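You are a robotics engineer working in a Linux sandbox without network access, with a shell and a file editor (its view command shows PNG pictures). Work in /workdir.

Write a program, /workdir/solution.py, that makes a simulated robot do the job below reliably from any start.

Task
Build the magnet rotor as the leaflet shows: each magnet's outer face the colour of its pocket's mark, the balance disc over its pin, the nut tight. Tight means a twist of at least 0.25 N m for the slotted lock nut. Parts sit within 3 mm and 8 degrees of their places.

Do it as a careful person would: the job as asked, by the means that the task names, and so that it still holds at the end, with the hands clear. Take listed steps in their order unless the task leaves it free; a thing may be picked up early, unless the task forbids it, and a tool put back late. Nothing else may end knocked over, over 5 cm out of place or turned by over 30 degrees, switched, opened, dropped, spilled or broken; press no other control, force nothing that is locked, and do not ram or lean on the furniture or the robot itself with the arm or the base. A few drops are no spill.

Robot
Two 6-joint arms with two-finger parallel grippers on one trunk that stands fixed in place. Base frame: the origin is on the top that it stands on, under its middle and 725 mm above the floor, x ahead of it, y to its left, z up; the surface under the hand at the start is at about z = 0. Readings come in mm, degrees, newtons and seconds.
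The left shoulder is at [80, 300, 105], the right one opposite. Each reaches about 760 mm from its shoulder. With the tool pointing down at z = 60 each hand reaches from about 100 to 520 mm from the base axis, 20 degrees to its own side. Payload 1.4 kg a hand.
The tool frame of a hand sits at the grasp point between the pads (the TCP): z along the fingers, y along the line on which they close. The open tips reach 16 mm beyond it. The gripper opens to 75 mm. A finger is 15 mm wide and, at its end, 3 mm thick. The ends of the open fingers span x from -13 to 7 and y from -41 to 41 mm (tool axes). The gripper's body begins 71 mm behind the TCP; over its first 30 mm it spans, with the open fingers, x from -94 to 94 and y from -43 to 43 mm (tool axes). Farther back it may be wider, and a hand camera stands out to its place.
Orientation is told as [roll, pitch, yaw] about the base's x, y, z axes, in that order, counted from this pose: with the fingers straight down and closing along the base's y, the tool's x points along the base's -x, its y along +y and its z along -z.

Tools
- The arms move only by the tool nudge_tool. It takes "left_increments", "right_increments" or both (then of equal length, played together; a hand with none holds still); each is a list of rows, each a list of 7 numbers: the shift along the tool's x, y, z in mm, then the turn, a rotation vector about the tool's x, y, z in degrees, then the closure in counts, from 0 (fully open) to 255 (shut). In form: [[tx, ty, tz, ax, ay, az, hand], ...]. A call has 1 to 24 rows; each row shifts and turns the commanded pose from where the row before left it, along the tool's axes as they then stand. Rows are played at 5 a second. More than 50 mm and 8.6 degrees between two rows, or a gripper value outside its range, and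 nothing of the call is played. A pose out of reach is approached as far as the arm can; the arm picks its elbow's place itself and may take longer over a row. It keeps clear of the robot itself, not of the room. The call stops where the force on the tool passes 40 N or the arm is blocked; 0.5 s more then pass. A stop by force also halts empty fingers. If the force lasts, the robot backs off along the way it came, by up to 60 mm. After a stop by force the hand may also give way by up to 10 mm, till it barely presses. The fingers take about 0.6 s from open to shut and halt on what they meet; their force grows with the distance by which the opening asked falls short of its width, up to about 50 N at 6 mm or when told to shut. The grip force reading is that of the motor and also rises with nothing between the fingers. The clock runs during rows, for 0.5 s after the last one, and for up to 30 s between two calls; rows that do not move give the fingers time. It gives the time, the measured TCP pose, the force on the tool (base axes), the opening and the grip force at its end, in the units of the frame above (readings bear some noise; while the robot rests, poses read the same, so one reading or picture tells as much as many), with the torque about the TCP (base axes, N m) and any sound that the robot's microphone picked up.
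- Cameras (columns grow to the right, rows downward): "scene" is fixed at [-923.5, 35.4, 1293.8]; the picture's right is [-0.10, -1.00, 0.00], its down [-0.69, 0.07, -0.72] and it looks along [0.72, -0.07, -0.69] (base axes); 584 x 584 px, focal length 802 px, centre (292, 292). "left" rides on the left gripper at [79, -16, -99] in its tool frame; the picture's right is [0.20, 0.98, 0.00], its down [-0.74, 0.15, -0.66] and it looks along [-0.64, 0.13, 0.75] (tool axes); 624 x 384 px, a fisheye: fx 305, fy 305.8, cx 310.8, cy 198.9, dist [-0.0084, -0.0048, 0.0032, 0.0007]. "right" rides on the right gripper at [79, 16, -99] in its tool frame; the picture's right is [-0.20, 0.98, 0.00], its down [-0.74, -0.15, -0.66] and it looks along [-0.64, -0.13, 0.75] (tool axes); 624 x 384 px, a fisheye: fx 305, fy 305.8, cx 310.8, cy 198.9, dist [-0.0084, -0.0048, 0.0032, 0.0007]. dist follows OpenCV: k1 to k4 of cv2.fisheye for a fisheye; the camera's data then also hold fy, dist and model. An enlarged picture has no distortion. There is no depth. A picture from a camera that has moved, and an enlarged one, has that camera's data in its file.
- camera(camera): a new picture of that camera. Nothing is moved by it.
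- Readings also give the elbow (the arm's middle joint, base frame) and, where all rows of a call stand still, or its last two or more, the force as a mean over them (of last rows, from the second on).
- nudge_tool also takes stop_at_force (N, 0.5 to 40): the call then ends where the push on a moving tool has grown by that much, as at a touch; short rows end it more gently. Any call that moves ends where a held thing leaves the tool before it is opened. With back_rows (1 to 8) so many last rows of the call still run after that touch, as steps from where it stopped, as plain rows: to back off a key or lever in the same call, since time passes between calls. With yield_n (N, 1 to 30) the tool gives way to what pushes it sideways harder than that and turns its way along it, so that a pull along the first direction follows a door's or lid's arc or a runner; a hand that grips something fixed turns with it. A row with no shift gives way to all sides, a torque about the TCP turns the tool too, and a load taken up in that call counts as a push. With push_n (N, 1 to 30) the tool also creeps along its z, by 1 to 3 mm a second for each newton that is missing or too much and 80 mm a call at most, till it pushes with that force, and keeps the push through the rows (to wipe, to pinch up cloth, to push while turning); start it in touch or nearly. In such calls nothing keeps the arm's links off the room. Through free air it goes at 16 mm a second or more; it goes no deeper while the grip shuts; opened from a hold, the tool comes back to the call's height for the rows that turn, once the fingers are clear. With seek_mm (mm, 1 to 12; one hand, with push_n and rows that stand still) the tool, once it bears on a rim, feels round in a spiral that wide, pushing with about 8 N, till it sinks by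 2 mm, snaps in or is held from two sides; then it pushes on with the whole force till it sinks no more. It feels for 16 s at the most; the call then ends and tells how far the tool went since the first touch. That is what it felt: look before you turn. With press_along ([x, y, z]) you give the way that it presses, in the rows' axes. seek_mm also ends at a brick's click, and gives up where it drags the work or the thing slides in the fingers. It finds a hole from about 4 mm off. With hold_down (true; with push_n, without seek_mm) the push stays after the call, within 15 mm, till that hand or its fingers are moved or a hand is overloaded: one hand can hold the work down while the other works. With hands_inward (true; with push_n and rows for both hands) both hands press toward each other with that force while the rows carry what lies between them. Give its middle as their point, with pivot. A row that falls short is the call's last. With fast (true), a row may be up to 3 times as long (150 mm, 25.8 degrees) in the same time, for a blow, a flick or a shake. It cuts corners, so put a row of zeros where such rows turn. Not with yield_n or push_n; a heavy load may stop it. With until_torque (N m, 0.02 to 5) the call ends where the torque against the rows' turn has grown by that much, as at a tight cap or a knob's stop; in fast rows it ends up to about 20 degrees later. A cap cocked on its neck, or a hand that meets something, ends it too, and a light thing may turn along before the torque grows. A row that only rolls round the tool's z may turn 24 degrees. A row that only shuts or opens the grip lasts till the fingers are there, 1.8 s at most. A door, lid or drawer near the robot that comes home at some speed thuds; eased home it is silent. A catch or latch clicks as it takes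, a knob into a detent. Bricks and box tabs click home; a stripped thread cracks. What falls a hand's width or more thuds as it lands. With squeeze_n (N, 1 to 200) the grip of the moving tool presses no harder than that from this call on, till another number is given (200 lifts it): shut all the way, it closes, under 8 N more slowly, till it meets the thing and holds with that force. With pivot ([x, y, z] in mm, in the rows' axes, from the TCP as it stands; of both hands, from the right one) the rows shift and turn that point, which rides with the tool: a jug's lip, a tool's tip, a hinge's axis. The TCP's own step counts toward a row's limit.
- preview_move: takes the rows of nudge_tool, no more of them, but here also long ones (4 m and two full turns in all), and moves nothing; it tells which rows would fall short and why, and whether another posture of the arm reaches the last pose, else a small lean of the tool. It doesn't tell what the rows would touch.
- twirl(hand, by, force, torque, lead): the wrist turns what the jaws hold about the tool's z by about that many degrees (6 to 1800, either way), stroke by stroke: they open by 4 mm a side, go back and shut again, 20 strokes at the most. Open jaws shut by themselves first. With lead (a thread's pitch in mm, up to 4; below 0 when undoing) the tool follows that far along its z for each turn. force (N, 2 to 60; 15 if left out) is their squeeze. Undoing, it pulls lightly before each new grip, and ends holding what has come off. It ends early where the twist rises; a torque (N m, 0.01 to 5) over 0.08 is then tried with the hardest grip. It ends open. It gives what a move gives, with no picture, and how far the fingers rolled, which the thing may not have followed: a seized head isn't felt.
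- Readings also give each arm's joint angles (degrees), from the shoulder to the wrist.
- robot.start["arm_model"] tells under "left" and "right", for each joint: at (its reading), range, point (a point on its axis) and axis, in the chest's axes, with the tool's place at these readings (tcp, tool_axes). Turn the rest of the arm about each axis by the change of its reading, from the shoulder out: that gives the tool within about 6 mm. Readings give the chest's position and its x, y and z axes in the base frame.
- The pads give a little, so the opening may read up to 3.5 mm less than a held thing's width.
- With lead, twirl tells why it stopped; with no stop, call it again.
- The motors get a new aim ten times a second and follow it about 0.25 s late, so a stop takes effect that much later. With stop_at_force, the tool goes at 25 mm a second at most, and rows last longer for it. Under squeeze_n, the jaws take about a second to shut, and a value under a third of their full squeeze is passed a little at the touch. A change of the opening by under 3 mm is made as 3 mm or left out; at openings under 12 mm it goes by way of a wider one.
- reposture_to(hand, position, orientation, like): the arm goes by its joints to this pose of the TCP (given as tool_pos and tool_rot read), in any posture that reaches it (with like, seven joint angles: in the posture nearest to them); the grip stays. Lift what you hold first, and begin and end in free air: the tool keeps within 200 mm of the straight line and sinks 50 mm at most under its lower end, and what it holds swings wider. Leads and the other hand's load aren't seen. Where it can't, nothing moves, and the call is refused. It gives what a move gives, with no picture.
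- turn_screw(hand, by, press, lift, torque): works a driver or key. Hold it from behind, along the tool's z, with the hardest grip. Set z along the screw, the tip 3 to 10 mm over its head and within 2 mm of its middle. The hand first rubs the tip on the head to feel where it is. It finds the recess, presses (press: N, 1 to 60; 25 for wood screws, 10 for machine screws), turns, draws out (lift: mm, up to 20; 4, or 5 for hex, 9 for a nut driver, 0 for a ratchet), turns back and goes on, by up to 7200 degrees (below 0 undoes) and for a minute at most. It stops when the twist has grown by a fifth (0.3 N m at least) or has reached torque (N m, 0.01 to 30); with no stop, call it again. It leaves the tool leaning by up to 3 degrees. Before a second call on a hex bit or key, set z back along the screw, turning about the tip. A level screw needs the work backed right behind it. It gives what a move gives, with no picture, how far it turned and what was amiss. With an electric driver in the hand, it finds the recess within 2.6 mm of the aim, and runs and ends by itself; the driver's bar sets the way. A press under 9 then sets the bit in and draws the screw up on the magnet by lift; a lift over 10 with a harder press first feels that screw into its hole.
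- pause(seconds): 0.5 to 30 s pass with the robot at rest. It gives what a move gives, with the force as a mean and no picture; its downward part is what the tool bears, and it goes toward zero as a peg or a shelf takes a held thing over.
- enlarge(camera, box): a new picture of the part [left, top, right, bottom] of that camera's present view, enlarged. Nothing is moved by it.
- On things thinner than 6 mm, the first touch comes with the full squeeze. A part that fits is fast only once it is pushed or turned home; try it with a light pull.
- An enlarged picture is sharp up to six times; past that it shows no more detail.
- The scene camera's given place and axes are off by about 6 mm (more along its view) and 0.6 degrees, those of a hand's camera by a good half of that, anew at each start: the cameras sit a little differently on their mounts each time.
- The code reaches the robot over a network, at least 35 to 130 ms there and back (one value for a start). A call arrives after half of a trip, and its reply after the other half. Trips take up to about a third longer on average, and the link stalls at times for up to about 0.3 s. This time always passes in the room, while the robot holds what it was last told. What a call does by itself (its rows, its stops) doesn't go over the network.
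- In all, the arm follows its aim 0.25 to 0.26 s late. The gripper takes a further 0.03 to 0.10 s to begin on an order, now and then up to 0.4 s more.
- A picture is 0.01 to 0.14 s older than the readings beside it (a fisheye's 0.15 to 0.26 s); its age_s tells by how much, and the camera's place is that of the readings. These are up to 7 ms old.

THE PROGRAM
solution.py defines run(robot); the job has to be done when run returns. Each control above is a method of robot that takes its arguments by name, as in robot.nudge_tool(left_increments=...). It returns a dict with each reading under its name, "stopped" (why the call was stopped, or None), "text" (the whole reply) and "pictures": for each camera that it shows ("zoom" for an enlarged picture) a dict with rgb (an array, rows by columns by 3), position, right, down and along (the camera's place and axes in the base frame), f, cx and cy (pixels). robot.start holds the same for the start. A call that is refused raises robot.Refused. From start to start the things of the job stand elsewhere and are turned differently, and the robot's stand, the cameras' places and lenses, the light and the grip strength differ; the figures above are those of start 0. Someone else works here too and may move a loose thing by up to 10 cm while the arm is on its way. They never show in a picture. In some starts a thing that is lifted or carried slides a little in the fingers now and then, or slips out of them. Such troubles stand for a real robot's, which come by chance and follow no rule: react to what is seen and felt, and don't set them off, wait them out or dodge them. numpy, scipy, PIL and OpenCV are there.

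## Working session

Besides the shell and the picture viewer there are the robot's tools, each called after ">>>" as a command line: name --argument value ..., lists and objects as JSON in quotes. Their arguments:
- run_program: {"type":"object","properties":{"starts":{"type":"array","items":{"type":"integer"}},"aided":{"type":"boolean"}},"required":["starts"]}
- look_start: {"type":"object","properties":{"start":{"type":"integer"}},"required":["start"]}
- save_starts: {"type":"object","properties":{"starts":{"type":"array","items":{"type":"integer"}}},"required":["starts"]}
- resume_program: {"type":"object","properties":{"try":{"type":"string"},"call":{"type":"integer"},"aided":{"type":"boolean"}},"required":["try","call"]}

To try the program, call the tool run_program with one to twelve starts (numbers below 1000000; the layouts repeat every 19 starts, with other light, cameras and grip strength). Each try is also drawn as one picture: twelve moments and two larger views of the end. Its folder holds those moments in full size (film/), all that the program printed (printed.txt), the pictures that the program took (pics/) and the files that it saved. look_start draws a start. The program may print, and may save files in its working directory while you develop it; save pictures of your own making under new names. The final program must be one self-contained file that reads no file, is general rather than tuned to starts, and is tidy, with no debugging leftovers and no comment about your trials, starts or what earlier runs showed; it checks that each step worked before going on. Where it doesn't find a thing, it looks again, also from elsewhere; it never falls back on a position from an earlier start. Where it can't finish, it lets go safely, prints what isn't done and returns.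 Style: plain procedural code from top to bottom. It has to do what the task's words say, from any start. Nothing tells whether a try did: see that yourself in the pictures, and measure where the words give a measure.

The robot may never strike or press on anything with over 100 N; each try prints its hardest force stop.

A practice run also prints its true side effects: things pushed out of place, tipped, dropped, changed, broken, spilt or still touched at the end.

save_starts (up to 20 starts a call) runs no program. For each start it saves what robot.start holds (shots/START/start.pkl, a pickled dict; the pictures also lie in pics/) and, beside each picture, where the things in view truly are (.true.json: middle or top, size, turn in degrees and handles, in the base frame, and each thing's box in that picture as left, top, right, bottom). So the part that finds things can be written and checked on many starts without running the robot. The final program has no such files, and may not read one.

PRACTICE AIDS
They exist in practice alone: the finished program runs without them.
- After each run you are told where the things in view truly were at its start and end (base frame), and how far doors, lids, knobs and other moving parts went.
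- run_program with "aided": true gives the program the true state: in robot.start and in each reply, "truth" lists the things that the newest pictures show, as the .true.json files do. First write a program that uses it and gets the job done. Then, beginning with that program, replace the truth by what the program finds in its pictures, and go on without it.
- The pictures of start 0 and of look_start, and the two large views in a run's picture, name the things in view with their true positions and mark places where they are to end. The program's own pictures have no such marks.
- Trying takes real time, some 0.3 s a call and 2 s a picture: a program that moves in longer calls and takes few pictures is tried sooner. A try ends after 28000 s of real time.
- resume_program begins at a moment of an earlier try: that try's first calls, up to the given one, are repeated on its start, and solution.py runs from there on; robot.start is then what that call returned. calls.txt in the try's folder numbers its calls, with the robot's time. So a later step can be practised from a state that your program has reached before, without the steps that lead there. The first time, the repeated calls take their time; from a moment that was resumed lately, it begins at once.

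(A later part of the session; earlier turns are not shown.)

```bash
cd /workdir; grep -E "SETBACK|!!|pick |rake|stage|put down|enter|seen|felt|slid|line up" runs/042_start302/dev.txt | grep -B32 -A8 "SETBACK" | cut -c1-170; echo; grep -E "SETBACK|!!|pick bal|rake|stage|put down|identify bal|on shaft|fetch|hooked|dragged|lower|turn disc" runs/042_start303/dev.txt | tail -n +9 | cut -c1-190 | head -50
```

```text
[150 237]   seen [ 6.9  6.1 -0.8  0.9 -1.2 -0.8] []
[152 239] line up [ 8.2  5.9  1.9  1.  -1.3 -0.9] [ 0.2  0.3  0.3  0.  -0.2 -0.2] []
[160 247] line up [ 0.4 -0.2 -0.5  0.1 -0.3  0.1] [ 0.3  0.4  0.3  0.1 -0.3 -0.2] []
[161 249] enter 1 [0.4 0.3 0. ] [-0.4  0.4 -3.1 -0.   0.3 -0.1]
[163 258]   felt [ 7.8  4.5 -1.8  0.7 -1.6 -0.3]
[164 258]   seen [ 7.   5.9 -0.9  0.8 -1.3 -0.6] []
[166 260] line up [ 7.6  5.6  2.5  0.8 -1.4 -0.6] [ 0.3  0.4  0.3  0.1 -0.3 -0.2] []
[174 268] line up [ 1.2 -0.4  0.3 -0.1 -0.3  0. ] [ 0.3  0.4  0.3  0.1 -0.3 -0.2] []
[181 274] line up [ 0.  -0.9  1.6 -0.  -0.1  0.1] [ 0.3  0.4  0.4  0.1 -0.3 -0.2] []
[188 281] line up [ 0.9 -0.9  3.4 -0.2  0.3  0.2] [ 0.3  0.4  0.4  0.1 -0.3 -0.2] []
[198 293] enter 2 [0.1 0.1 0. ] [-0.1  0.  -1.9 -0.2  0.6 -0.1]
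[200 302]   felt [ 7.4  4.8 -1.   0.6 -1.5 -0.3]
[201 302]   seen [ 6.4  6.4 -0.9  0.6 -1.2 -0.6] []
[203 305] line up [ 6.4  5.3 -0.3  0.9 -1.6 -0.8] [ 0.2  0.4  0.3  0.1 -0.3 -0.2] []
[211 312] line up [-1.6 -0.2  3.3 -0.1  0.4  0.2] [ 0.2  0.4  0.3  0.1 -0.3 -0.2] []
[221 322] line up [ 0.9  1.4 -0.8  0.4 -0.1 -0.2] [ 0.3  0.4  0.4  0.2 -0.3 -0.2] []
[228 329] line up [ 1.5 -0.7  0.7 -0.1 -0.3  0.1] [ 0.3  0.4  0.4  0.2 -0.3 -0.2] []
[234 336] enter 3 [1.1 1.  0. ] [-0.5 -0.  -3.1 -0.2  0.6  0.1]
[236 345]   felt [ 7.2  6.5 -1.   0.8 -1.3 -0.6]
[237 345]   seen [ 6.6  8.2 -0.8  1.  -1.1 -1. ] []
[239 348] line up [ 5.4 10.   4.6  1.  -1.1 -1. ] [ 0.2  0.4  0.3  0.2 -0.3 -0.2] []
[247 355] line up [ 1.6 -1.3 -2.5 -0.1 -0.4  0.3] [ 0.2  0.4  0.4  0.2 -0.2 -0.2] []
[255 363] line up [-0.3  0.8 -1.5  0.  -0.1 -0.2] [ 0.3  0.4  0.3  0.2 -0.3 -0.2] []
[262 369] line up [ 0.5  1.3  0.5  0.1 -0.1  0. ] [ 0.3  0.4  0.3  0.2 -0.3 -0.2] []
[269 378] enter 4 [ 1.8 -1.3  0. ] [ 0.7 -1.5 -1.3 -0.1  0.8  0.1]
[271 387]   felt [ 6.5  4.6 -1.7  0.5 -1.2 -0.3]
[272 387]   seen [ 5.3  6.7 -0.9  0.5 -0.8 -0.7] []
[274 389] line up [ 5.1  6.9  0.3  0.7 -1.2 -0.9] [ 0.2  0.4  0.3  0.2 -0.3 -0.2] []
[283 398] line up [-0.4 -0.2  1.6  0.1 -0.1  0.2] [ 0.3  0.4  0.4  0.2 -0.3 -0.2] []
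[284 401] enter 5 [1.3 0.3 0. ] [-0.6 -0.4 -2.2 -0.2  0.7 -0. ]
[286 411]   felt [ 8.1  5.5 -1.1  0.7 -1.4 -0.1]
[287 411]   seen [ 7.7  6.6 -0.9  0.8 -1.3 -0.3] []
[288 413] SETBACK the magnet does not go in
[289 416] stage [192. 152.   0.] [0. 0. 1.] [23.  13.8  9.2]
[293 424] put down [-0.3 -1.3  1.2 -0.5  0.6 -0. ] []
[309 461] pick magnet left [194.  153.4   2. ] tilt 30.00 lean 30 [[ 0.   0.5 -0.9]
[320 485] line up [ 1.4 -0.3 21.9 -0.7 -0.3  0.2] [ 0.   0.1 -0.1  0.1  0.2  0.5] []
[330 495] line up [-0.4 -1.3 -1.3 -0.4 -0.2  0.2] [ 0.2 -0.1 -0.2 -0.   0.   0.5] []
[337 501] line up [-0.5 -0.5 -0.7 -0.1  0.1  0.2] [ 0.1 -0.  -0.2  0.1  0.1  0.5] []
[342 506] line up [ 1.3 -0.3  0.7 -0.  -0.1 -0.1] [ 0.1 -0.1 -0.2  0.   0.2  0.6] []
[345 510] enter 0 [ 0.3 -1.4  0. ] [ 0.3 -1.7 -8.7  0.  -0.3  0. ]

[312 449] fetch 31.00 21.47 21.47
[357 517] fetch 0.00 24.64 0.00
[357 517] rake left [690.6  29.4   0. ] [-102.6  -93.4   -0. ] 17.50 [ 0.7 -0.2 -0.7] []
[363 535] hooked [ 6.5 -1.8  3.1]
[365 542] dragged [10.4  2.8 -8.2]
[367 546] raked [588. -64.   0.] []
[369 546] SETBACK the balance disc is not where it was
[375 561] identify balance disc 0.85 [653.9 -26.   -3.1] [ 0. -0.  1.] []
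[375 561] fetch 11.25 24.59 0.00
[375 561] stage [588. -64.   0.] [0. 0. 1.] [13.8  8.3  5.5]
[375 561] pick balance disc right [653.9 -26.    0. ] tilt 50.00 lean 50 [[-0.6 -0.5 -0.6]
[392 594] put down [-0.5 -4.1 -0.8 -1.2  0.4  0.1] []
[395 598] fetch 20.50 24.59 20.50
[395 598] pick balance disc right [592.4 -61.    0. ] tilt 40.00 lean 40 [[-0.5 -0.4 -0.8]
[405 615] !! nudge_tool stopped in row 3 (right hand): the held thing left the tool; the commanded pose is now the measured one ['stopped in row 3 (right hand): the held thing left the tool;
[405 615] SETBACK the balance disc slipped out of the fingers
[409 620] identify balance disc 0.86 [584.6 -65.6  -2.6] [ 0. -0.  1.] []
[409 620] fetch 20.50 24.59 20.50
[409 620] pick balance disc right [584.5 -65.6   0. ] tilt 35.00 lean 35 [[-0.1 -0.6 -0.8]
[441 665] on shaft balance disc 0.44 [ -0.1  -0.7   5.1  -0.6   1.3 179.8] []
[441 665] SETBACK the balance disc does not show on the shaft
[445 671] identify balance disc 0.00 [425.4  37.3  20.3] [-0.4  0.   0.9] []
[446 671] identify balance disc 0.76 [366.2 -18.2 104.6] [-0.1  0.   1. ] []
[446 671] fetch 0.00 24.86 0.00
[446 671] SETBACK no arm can handle the balance disc where it is
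[448 698] on shaft balance disc 0.86 [   0.1   -0.4    6.7   -0.1   -5.7 -179.7] []
[450 703] on shaft balance disc 0.82 [ -0.1  -0.5   7.   -0.1   5.5 179.6] []
[450 703] turn disc 178.96 270 91.04 335 465 354.85
[474 734] lower 0 [-0.   0.2  2.   0.3  0.3 -0.4] []
[478 738] on shaft balance disc 0.82 [ -0.2  -0.4  -0.1  -0.2  -0.1 -90.5] []
[478 738] fetch 31.00 25.00 25.00
[509 788] on shaft lock nut 0.88 [-0.1  0.3 23.6  0.5 -0.1 -0.2] []
[517 806] on shaft lock nut 0.87 [-0.1  0.3 23.3  0.5 -0.2 -0.2] []
[525 822] on shaft lock nut 0.88 [-0.   0.2 22.8  0.2 -0.1 -0.2] []
[534 840] on shaft lock nut 0.81 [-0.1  0.2 22.1  0.  -0.1 -0.2] []
[542 858] on shaft lock nut 0.83 [-0.   0.2 21.6  0.1  0.  -0.2] []
[553 877] on shaft lock nut 0.88 [-0.1  0.2 21.   0.  -0.1 -0.2] []
[563 896] on shaft lock nut 0.90 [ 0.   0.1 20.5 -0.1 -0.1 -0.2] []
[571 913] on shaft lock nut 0.89 [-0.1  0.2 19.8 -0.2  0.1 -0.2] []
[581 932] on shaft lock nut 0.93 [-0.   0.1 19.3  0.1  0.  -0.2] []
[592 957] on shaft lock nut 0.85 [-0.1  0.1 18.8 -0.2 -0.2 -0.2] []
[605 983] on shaft lock nut 0.84 [-0.   0.1 18.1 -0.1  0.2 -0.2] []
[619 1010] on shaft lock nut 0.76 [-0.1  0.2 17.5 -0.1  0.3 -0.2] []
```

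```bash
cd /workdir && awk -F'[[ ]' '$2>=112 && $2<=165' runs/042_start302/dev.txt | cut -c1-170; grep -E "enter|felt" runs/042_start302/dev.txt | tail -n +13 | cut -c1-100
```

```text
[112 189] grip [ 0.1 -0.   0.2  0.3 -0.2 -0.1] width 25.30
[113 191] float [ 3.   0.3  1.2 -0.   0.6 -0.3] [-0.8 -2.2 -1.7 -2.4 -1.7 -1.7] [0 1 1 1 0 0]
[114 192] float [-0.4  0.   0.2  0.2  0.1  0.1] [-0.8 -2.4  3.1 -2.6  2.4  1.5] [0 0 0 0 0 0]
[115 196] travel right [ 61.9  34.3  49.4  64.5  -5.7 -17.6] [ 2.9  1.4 -1.3 -0.4 -0.7  0.9] [-3.3  0.4 -3.3 -1.8  0.  -0.7]
[116 196] fit 71 q 0.98 n 86 [-0.2 -0.2 -0.3  0.1  0.3  0.1]
[116 196] fit 72 q 0.90 n 229 [-3.3  0.1  3.1  0.5 -0.8  0.5]
[116 196] line up [-6.1  8.9 25.5  0.7 -0.7 -1.1] [ 0.2  0.3  0.3  0.1 -0.3 -0.2] []
[117 198] float [ 2.1  1.2  3.7 -0.3  0.6 -0.2] [ 0.2 -4.7 -1.   1.1 -4.9 -1.2] [1 1 1 1 0 0]
[118 199] float [ 1.5 -0.6  3.9  0.3  0.5 -0.2] [ 0.4 -6.1  1.7 -1.1  0.9 -1.5] [0 0 0 0 0 0]
[119 200] float [ 1.4 -0.6  3.8  0.3  0.5 -0.2] [ 0.4 -6.2  2.1 -1.3  0.9 -1.5] [0 1 0 0 0 0]
[126 206] fit 73 q 1.00 n 86 [-0.2 -0.3 -0.4  0.1  0.3  0.1]
[126 206] fit 74 q 0.89 n 243 [-1.8 -1.1  1.8  0.7 -0.5  0. ]
[126 206] line up [-1.2 -0.8 -0.6 -0.1  0.   0.1] [ 0.3  0.3  0.4  0.  -0.3 -0.2] []
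[133 213] fit 75 q 1.00 n 86 [-0.2 -0.3 -0.3  0.1  0.3  0.1]
[133 213] fit 76 q 0.89 n 242 [ 0.1 -0.5  0.2  0.5 -0.4 -0.1]
[133 213] line up [ 1.3 -0.   1.1 -0.1 -0.1 -0.1] [ 0.3  0.3  0.4  0.  -0.3 -0.2] []
[140 219] fit 77 q 1.00 n 86 [-0.2 -0.3 -0.3  0.1  0.3  0.1]
[140 219] fit 78 q 0.90 n 243 [ 0.4 -0.2  1.   0.5 -0.5 -0.1]
[140 219] line up [ 0.8 -1.1 -0.4 -0.2 -0.2 -0. ] [ 0.3  0.3  0.4  0.1 -0.3 -0.2] []
[147 228] enter 0 [0.8 0.2 0. ] [ 1.2  0.4 -1.4 -0.1  0.4 -0. ]
[149 237]   felt [ 8.2  4.6 -1.8  0.9 -1.5 -0.4]
[150 237] fit 79 q 0.89 n 75 [-0.2 -0.3 -0.3  0.2  0.3  0.1]
[150 237] fit 80 q 0.87 n 209 [ 0.2  0.3 -0.5  0.4 -0.2  0.3]
[150 237]   seen [ 6.9  6.1 -0.8  0.9 -1.2 -0.8] []
[152 239] fit 81 q 0.92 n 86 [-0.2 -0.3 -0.3  0.2  0.2  0.2]
[152 239] fit 82 q 0.87 n 228 [ 0.5 -1.1 -0.1  0.3 -0.2 -0.2]
[152 239] line up [ 8.2  5.9  1.9  1.  -1.3 -0.9] [ 0.2  0.3  0.3  0.  -0.2 -0.2] []
[153 241] float [ 1.2  0.5 -0.5 -0.2  0.2  0.2] [-0.   2.  -2.9 -0.3 -2.4  2.5] [0 0 0 1 1 0]
[160 247] fit 83 q 1.00 n 86 [-0.2 -0.3 -0.3  0.2  0.3  0.1]
[160 247] fit 84 q 0.90 n 243 [ 0.3 -0.7  0.4  0.3 -0.3 -0. ]
[160 247] line up [ 0.4 -0.2 -0.5  0.1 -0.3  0.1] [ 0.3  0.4  0.3  0.1 -0.3 -0.2] []
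[161 249] enter 1 [0.4 0.3 0. ] [-0.4  0.4 -3.1 -0.   0.3 -0.1]
[163 258]   felt [ 7.8  4.5 -1.8  0.7 -1.6 -0.3]
[164 258] fit 85 q 0.89 n 71 [-0.2 -0.3 -0.3  0.2  0.3  0.1]
[164 258] fit 86 q 0.87 n 209 [ 0.7  0.2 -0.8  0.3 -0.   0.2]
[164 258]   seen [ 7.   5.9 -0.9  0.8 -1.3 -0.6] []
[284 401] enter 5 [1.3 0.3 0. ] [-0.6 -0.4 -2.2 -0.2  0.7 -0. ]
[286 411]   felt [ 8.1  5.5 -1.1  0.7 -1.4 -0.1]
[345 510] enter 0 [ 0.3 -1.4  0. ] [ 0.3 -1.7 -8.7  0.  -0.3  0. ]
[384 564] enter 0 [ 0.2 -0.8  0. ] [-0.3 -1.8  0.6  0.4  0.2  0.1]
[386 574]   felt [ 0.3 -7.9 -0.6 -1.5  0.1  0.1]
[412 600] enter 1 [ 0.6 -0.9  0. ] [ 0.6 -0.3 -3.9  0.4 -0.1 -0. ]
[444 651] enter 0 [-0.4  0.2  0. ] [ 0.1 -0.1 -6.9  0.1  0.1  0. ]
[481 701] enter 0 [1.  0.4 0. ] [ 0.1  0.3 -6.2  0.1  0.4 -0. ]
[512 747] enter 0 [-1.  -0.3  0. ] [-0.2 -0.3 -6.8 -0.  -0.4  0.1]
[551 796] enter 0 [ 0.6 -0.7  0. ] [ 0.1 -0.1 -2.4 -0.   0.1  0. ]
[553 806]   felt [ 0.3 -2.1 -6.1 -1.1 -0.7 -0.3]
[579 848] enter 0 [0.  0.9 0. ] [ 1.4 -0.9 -6.1 -0.3 -0.4  0.2]
[630 926] enter 0 [0.7 0.6 0. ] [ 1.6  0.6 -6.4 -0.  -0.2  0.1]
```

```bash
cd /workdir && ls && ls parts && wc -l parts/* && cat build.py && cat st.sh
```

```text
build.py
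bundle.py
chk.py
dev.py
e1.py
e10.py
e11.py
e12.py
e13.py
e2.py
e3.py
e4.py
e5.py
e6.py
e7.py
e8.py
e9.py
ebase.py
ed.py
exp.py
explib.py
kin0.py
lg.sh
lint.py
lst.py
lst2.py
meas.py
mont.py
off.py
parts
parts_v1
parts_v2
parts_v3
parts_v4
parts_v5
parts_v6
pics
reach.py
runs
shots
solution.py
st.sh
start0
t1.py
t10.py
t11.py
t12.py
t13.py
t14.py
t15.py
t16.py
t17.py
t18.py
t19.py
t2.py
t20.py
t21.py
t22.py
t23.py
t24.py
t25.py
t26.py
t27.py
t28.py
t29.py
t3.py
t30.py
t31.py
t32.py
t33.py
t34.py
t35.py
t36.py
t37.py
t38.py
t39.py
t4.py
t40.py
t41.py
t42.py
t43.py
t44.py
t45.py
t46.py
t47.py
t48.py
t49.py
t5.py
t50.py
t51.py
t52.py
t53.py
t54.py
t55.py
t56.py
t57.py
t58.py
t59.py
t6.py
t60.py
t61.py
t62.py
t63.py
t64.py
t65.py
t66.py
t67.py
t7.py
t8.py
t9.py
tmp
vis0.py
p1_geom.py
p2_motion.py
p3_models.py
p4_vision.py
p5_search.py
p6_handling.py
p7_job.py
   204 parts/p1_geom.py
   258 parts/p2_motion.py
   182 parts/p3_models.py
   487 parts/p4_vision.py
   344 parts/p5_search.py
   447 parts/p6_handling.py
   271 parts/p7_job.py
  2193 total
import glob,sys
"""build.py final | dev | <experiment.py>"""
mode=sys.argv[1]
src=''.join(open(f).read() for f in sorted(glob.glob('parts/p*.py')))
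if mode=='final':
    src=''.join(l for l in src.splitlines(True) if not l.lstrip().startswith(('say(', '_save(')))
else:
    if mode!='dev': src+='\n\n'+open(mode).read()
    src+=open('dev.py').read()
    import os
    if os.environ.get('CELL'): src+='_BLOB = '+repr(open(os.environ['CELL'],'rb').read())+'\n'
compile(src,'solution.py','exec')
open(sys.argv[2] if len(sys.argv)>2 else 'solution.py','w').write(src);print(src.count('\n'),'lines')
#!/bin/bash
# st.sh NNN : short overview of each start of a run
for d in runs/$1_start*; do echo "== $d"; grep -E "SETBACK|!!|\] rake|stage|put down|enter [2-9]|turn disc|lower -?[36]" $d/dev.txt | sed -E 's/; the commanded.*//' | cut -c1-150 | head -${2:-14}; done
```

```bash
cd /workdir && cat parts/p7_job.py
```

```text
# ---------------------------------------------------------------- the job

def set_up(robot):
    missing = [new_thing(kind) for kind in (CORE, HOLDER, HOLDER, DISC, NUT)]
    cell = Record(robot=robot, arms=[], things=[], scenery=[], sightings=[], missing=missing, core=missing[0],
                  filled=set(), room=None, pin=None, nut_height=NUT_CATCH, chance=np.random.default_rng(0), setbacks=0)
    for name, side in (("left", 1), ("right", -1)):
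        cell.arms.append(Record(name=name, foot=np.array([60.0, 300.0 * side, 0.0]), errors=np.zeros(9), warmth=0.0,
                                sag=np.array([0, 0.2, -0.2, 0.05, 0, 0]), lag=np.zeros(6), opening=OPEN, load=None,
                                parked=PARKED, tried=[]))
    listen(cell, robot.start)
    for arm in cell.arms:
        picture = robot.start["pictures"][arm.name]
        left, _, right = np.linalg.svd(np.column_stack([picture[axis] for axis in ("right", "down", "along")]))
        arm.mount = inv(arm.reading) @ frame(picture["position"], left @ right)
        arm.lens = view_of(picture, np.eye(4))
        arm.command = arm.reading
    return cell


def draw_in(cell, arm):
    """From the starting pose first back towards the arm's own foot, then up into the parked pose."""
    T = tool(arm)
    inward = (arm.foot - T[:3, 3]) * [1, 1, 0]
    glide(cell, arm, shifted(T, 80 * inward / norm(inward) + 25 * UP), 25)
    swing(cell, arm, [TUCKED, PARKED], rest=2)


def look_round(cell):
    """Calibrate the cameras, look over the bench, and have each arm park as far outwards as is clear."""
    for arm in cell.arms:
        for q in [PARKED, *lookouts(cell, arm, (10, 40))]:
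            travel(cell, arm, q, OPEN)
            if calibrate_camera(cell, arm):
                break
        else:
            raise Trouble(f"the {arm.name} camera does not make out its fingers")
    survey(cell)
    for arm in cell.arms:
        q = PARKED + np.outer(np.sign(arm.foot[1]) * np.arange(0, 41, 5), np.eye(6)[0])
        arm.parked = q[(clearance(cell, arm, q + arm.errors[:6], OPEN).clip(max=25) + np.arange(len(q)) / 10).argmax()]


def find_pin(cell):
    """Look at the core from several sides for the direction of its pin, which is that of a red pocket."""
    search(cell)
    details = {angle: [] for angle in range(0, 360, 90)}
    for count, (arm, q) in enumerate(stations(cell, cell.core, 115 + 15 * cell.setbacks)):
        travel(cell, arm, q, OPEN)
        core = measure(cell, arm, cell.core, 25)
        for angle in details if core is not None else ():
            detail = pin_detail(cell.core.view, core @ flat((0, 0, 0), angle))
            details[angle] += [] if detail is None else [detail]
        means = {angle: np.mean(values or [0]) for angle, values in details.items()}
        say('pin', {angle: np.round(100 * np.array(values)) for angle, values in details.items()})
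        second, best = sorted(means.values())[2:]
        if count >= 2 and best > max(0.07 / (1 + cell.setbacks), 2 * second):
            cell.pin = max(means, key=means.get)
            return
    raise Trouble("the pin does not show")


def choose_magnet(cell, wanted):
    """Share the magnets out among the empty pockets. Returns the easiest pair with one of the wanted pockets."""
    magnets, empty = all_of(cell, BAR), sorted(set(range(8)) - cell.filled)
    grasps = max((grasps_of(magnet) for magnet in magnets), key=len)
    take = np.array([ease_of_taking(cell, grasps, magnet) for magnet in magnets])
    give = np.array([ease_of_giving(cell, grasps, magnets[0], pocket(index, -RELEASE_DEPTH)) for index in empty])
    score = np.minimum(take[:, None], give).max((2, 3))
    loose = np.array([magnet.holder is None for magnet in magnets]) & take.any((1, 2))
    urgency = 25 * (score > 0) + 30 / (1 + cell.setbacks) * loose[:, None]
    score += 20 * (score > 7) + urgency * np.isin(empty, wanted)
    score += cell.chance.uniform(0, 3 * cell.setbacks, score.shape)
    pairs = [pair for pair in zip(*linear_sum_assignment(score, maximize=True)) if empty[pair[1]] in wanted]
    say('pairs', [(int(r), empty[c], int(score[r, c])) for r, c in zip(*linear_sum_assignment(score, maximize=True))])
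    row, column = max(pairs, key=lambda pair: score[pair])
    return magnets[row], empty[column]


def inspect_pocket(cell, arm, index):
    """Look whether a pocket is full: from where the arm is, or else from the pocket's own side."""
    core = measure(cell, arm, cell.core)
    if core is not None and read_pockets(cell, core)[index] is not None:
        return
    mouth = cell.core.pose @ pocket(index)
    for q in sorted(viewpoints(cell, arm, cell.core), key=lambda q: apart(true_pose(arm, q) @ arm.mount, mouth)):
        travel(cell, arm, q, OPEN)
        core = measure(cell, arm, cell.core, 25)
        if core is not None and read_pockets(cell, core)[index] is not None:
            return


def fit_magnet(cell, pockets, count):
    """Fill one more of these pockets, unless so many of them are full already."""
    search(cell)
    if len(cell.filled & set(pockets)) >= count:
        return
    magnet, index = choose_magnet(cell, pockets)
    arm, place = fetch(cell, magnet, [pocket(index, -RELEASE_DEPTH)])
    core = enter(cell, arm, pocket(index), 30, 0.7)
    glide(cell, arm, core @ place @ inv(arm.hold), 4, rest=1)
    say('deep', index, load_offset(arm, core @ place))
    if load_offset(arm, core @ place)[2] > 7:
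        raise Trouble("the magnet sticks in its pocket")
    let_go(cell, arm, 30)
    mislay(cell, magnet, magnet.pose)
    inspect_pocket(cell, arm, index)
    say('released', _true('magnet', magnet.pose[:3, 3]))
    search(cell)
    if index not in cell.filled:
        raise Trouble("the magnet is not in its pocket")


def lower_disc(cell, arm, place):
    """Lower the disc along the shaft, let it go, and look how it sits; over the pin, feel round for the hole."""
    disc = arm.load
    if abs(wrap(heading(place[:3, 0]) - cell.pin)) < 1:
        core = line_up(cell, arm, raised(place, PIN_TOP + 4), 1.3)
        for yaw in (0, 3, -3, 6, -6):
            glide(cell, arm, core @ place @ flat(-5 * UP, yaw) @ inv(arm.hold), 3, rest=1)
            say('lower', yaw, load_offset(arm, core @ place), _seen(arm, place))
            if load_offset(arm, core @ place)[2] < 4:
                break
    else:
        glide(cell, arm, cell.core.pose @ raised(place, PIN_TOP - 5) @ inv(arm.hold), 3, rest=1)
    let_go(cell, arm, 35)
    sight_on_shaft(cell, arm, disc)


def find_hole(cell, disc):
    """Look at the disc on the shaft from one side after another until its hole shows."""
    for arm, q in stations(cell, cell.core, 115 + 15 * cell.setbacks):
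        travel(cell, arm, q, OPEN)
        sight_on_shaft(cell, arm, disc)
        if disc.hole_shows:
            return


def turn_disc(cell, disc):
    """Lift the disc off the pin that it rests on, and turn its hole towards the pin."""
    if not disc.hole_shows:
        find_hole(cell, disc)
    stroke = best_stroke(cell, disc, 0, PIN_TOP + 35)
    arm, span = stroke.arm, stroke.high - stroke.low
    amount = np.clip(wrap(cell.pin - heading(disc.slot[:3, 0])), -span, span)
    first = (stroke.low + stroke.high - amount) / 2
    travel(cell, arm, joints_for(arm, stroke_pose(stroke, cell.core.pose, first, PIN_TOP + 35)), stroke.grasp.opening)
    core = sight_on_shaft(cell, arm, disc)
    yaw = heading(disc.slot[:3, 0])
    amount = np.clip(wrap(cell.pin - yaw), stroke.low - first - 5, stroke.high - first + 5)
    say('turn disc', yaw, cell.pin, amount, stroke.low, stroke.high, first)
    if disc.slot[2, 3] < 2.5:
        return
    grip(cell, arm, disc, grasp_of(DISC, first - yaw, stroke.grasp.lean), core @ disc.slot)
    float_to(cell, arm, stroke_pose(stroke, core, first, PIN_TOP + 4), 4)
    sweep(cell, stroke, raised(core, PIN_TOP + 4), first + amount)
    lower_disc(cell, arm, flat((0, 0, 0), yaw + amount))


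def fit_disc(cell):
    search(cell)
    disc = all_of(cell, DISC)[0]
    if disc.holder is None:
        offsets = np.arange(-180, 180, 30)
        places = [flat((0, 0, 0), cell.pin + offset) for offset in offsets]
        arm, place = fetch(cell, disc, places, 9 * (offsets != 0) + abs(offsets) / 30)
        enter(cell, arm, raised(place, SHAFT_TOP), 20, 1.3)
        lower_disc(cell, arm, place)
    for _ in range(5):
        if disc.slot[2, 3] < 2.5:
            return
        turn_disc(cell, disc)
    raise Trouble("the disc does not go over its pin")


def start_nut(cell, nut):
    """Put the nut on the shaft and lower it until the thread takes it."""
    places = [flat(HUB_TOP * UP, yaw) for yaw in range(0, 360, 30)]
    arm, place = fetch(cell, nut, places)
    core = enter(cell, arm, raised(place, SHAFT_TOP - HUB_TOP), 20, 1.3)
    glide(cell, arm, core @ raised(place, NUT_CATCH - HUB_TOP - 3) @ inv(arm.hold), 3, rest=1)
    say('nut down', load_offset(arm, core), _seen(arm, place))
    let_go(cell, arm, 25)


def turn_over(cell, nut):
    """Take the nut off the shaft, stand it on its rim and push it on over."""
    free_hands(cell)
    ways = [turn(2, yaw) @ turn(1, 80) @ turn(2, spin) for yaw in range(0, 360, 45) for spin in range(0, 360, 90)]
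    places = [resting(NUT, spot, R) for spot in bare_spots(cell, nut, cell.core.pose, 45)[::4] for R in ways]
    put_down(cell, *fetch(cell, nut, places, ease_at=ease_on_bench))
    upright = turn(2, heading(nut.pose[:3, 2])) @ turn(1, 90)
    topple(cell, nut, [resting(NUT, carry(nut.pose, NUT.middle) * [1, 1, 0], upright)])


def turn_nut(cell, stroke, nut):
    """Give the nut one stroke, in short pulls once it is nearly down. Tells whether it withstood a firm one."""
    arm, span = stroke.arm, stroke.high - stroke.low
    axis = raised(sight_on_shaft(cell, arm, nut), nut.slot[2, 3] + 1.5)
    if nut.slot[2, 3] < cell.nut_height - 3:
        turn_over(cell, nut)
        raise Trouble("the nut slid over the thread, as it does when upside down")
    cell.nut_height = min(nut.slot[2, 3], NUT_CATCH)
    shut_on(cell, arm, stroke_pose(stroke, axis, stroke.high), stroke.grasp, NUT.name)
    down, slack_twist = nut.slot[2, 3] < HUB_TOP + 1.5, arm.moment[2]
    for yaw in np.linspace(stroke.high, stroke.low, 2 + down * int(span / 30))[1:]:
        sweep(cell, stroke, axis, yaw, PITCH + 1, 4.0 if down else 8.0)
        firm = down and arm.moment[2] - slack_twist > FIRM_TWIST
        say('swept', stroke.high - hand_yaw(stroke, axis), slack_twist, arm.moment * 10, _true(NUT.name))
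        if firm:
            break
    set_opening(cell, arm, stroke.grasp.opening)
    sweep(cell, stroke, axis, stroke.high)
    return firm


def fit_nut(cell):
    """Run the nut down stroke by stroke until it has withstood a firm pull twice in a row."""
    search(cell)
    nut = all_of(cell, NUT)[0]
    if nut.holder is None:
        start_nut(cell, nut)
    stroke = best_stroke(cell, nut, HUB_TOP, NUT_CATCH + 25)
    say('stroke', stroke.arm.name, stroke.grasp.lean, stroke.low, stroke.high)
    above = stroke_pose(stroke, cell.core.pose, stroke.high, NUT_CATCH + 25)
    travel(cell, stroke.arm, joints_for(stroke.arm, above), stroke.grasp.opening)
    firm_pulls = 0
    for _ in range(4 + int(2000 / (stroke.high - stroke.low))):
        firm_pulls = firm_pulls + 1 if turn_nut(cell, stroke, nut) else 0
        if firm_pulls == 2:
            return
    raise Trouble("the nut does not come tight")


def persist(cell, step, *details):
    """Carry out a step; after a setback clear the hands and try again. Tells whether it got done."""
    for arm in cell.arms:
        arm.tried = []
    for cell.setbacks in range(10):
        try:
            if cell.setbacks:
                free_hands(cell)
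            step(cell, *details)
            _save(cell)
            return True
        except (Trouble, cell.robot.Refused) as trouble:
            print(f"Setback: {trouble}.")
            say('SETBACK', trouble)
    return False


def stand_clear(cell):
    free_hands(cell)
    for arm in cell.arms:
        park(cell, arm)


def run(robot):
    cell = set_up(robot)
    for arm in cell.arms:
        draw_in(cell, arm)
    steps = [("looking over the bench", look_round), ("finding the pin", find_pin)]
    for colour, pockets in (("red", (0, 2, 4, 6)), ("blue", (1, 3, 5, 7))):
        steps += [(f"{colour}-out magnet {count}", fit_magnet, pockets, count) for count in (1, 2, 3, 4)]
    steps += [("the balance disc", fit_disc), ("the lock nut", fit_nut)]
    while steps and persist(cell, *steps[0][1:]):
        steps.pop(0)
    undone = [step[0] for step in steps] + ["drawing the hands back"] * (not persist(cell, stand_clear))
    print("Not done: " + ", ".join(undone) + "." if undone else "The rotor is built.")
```

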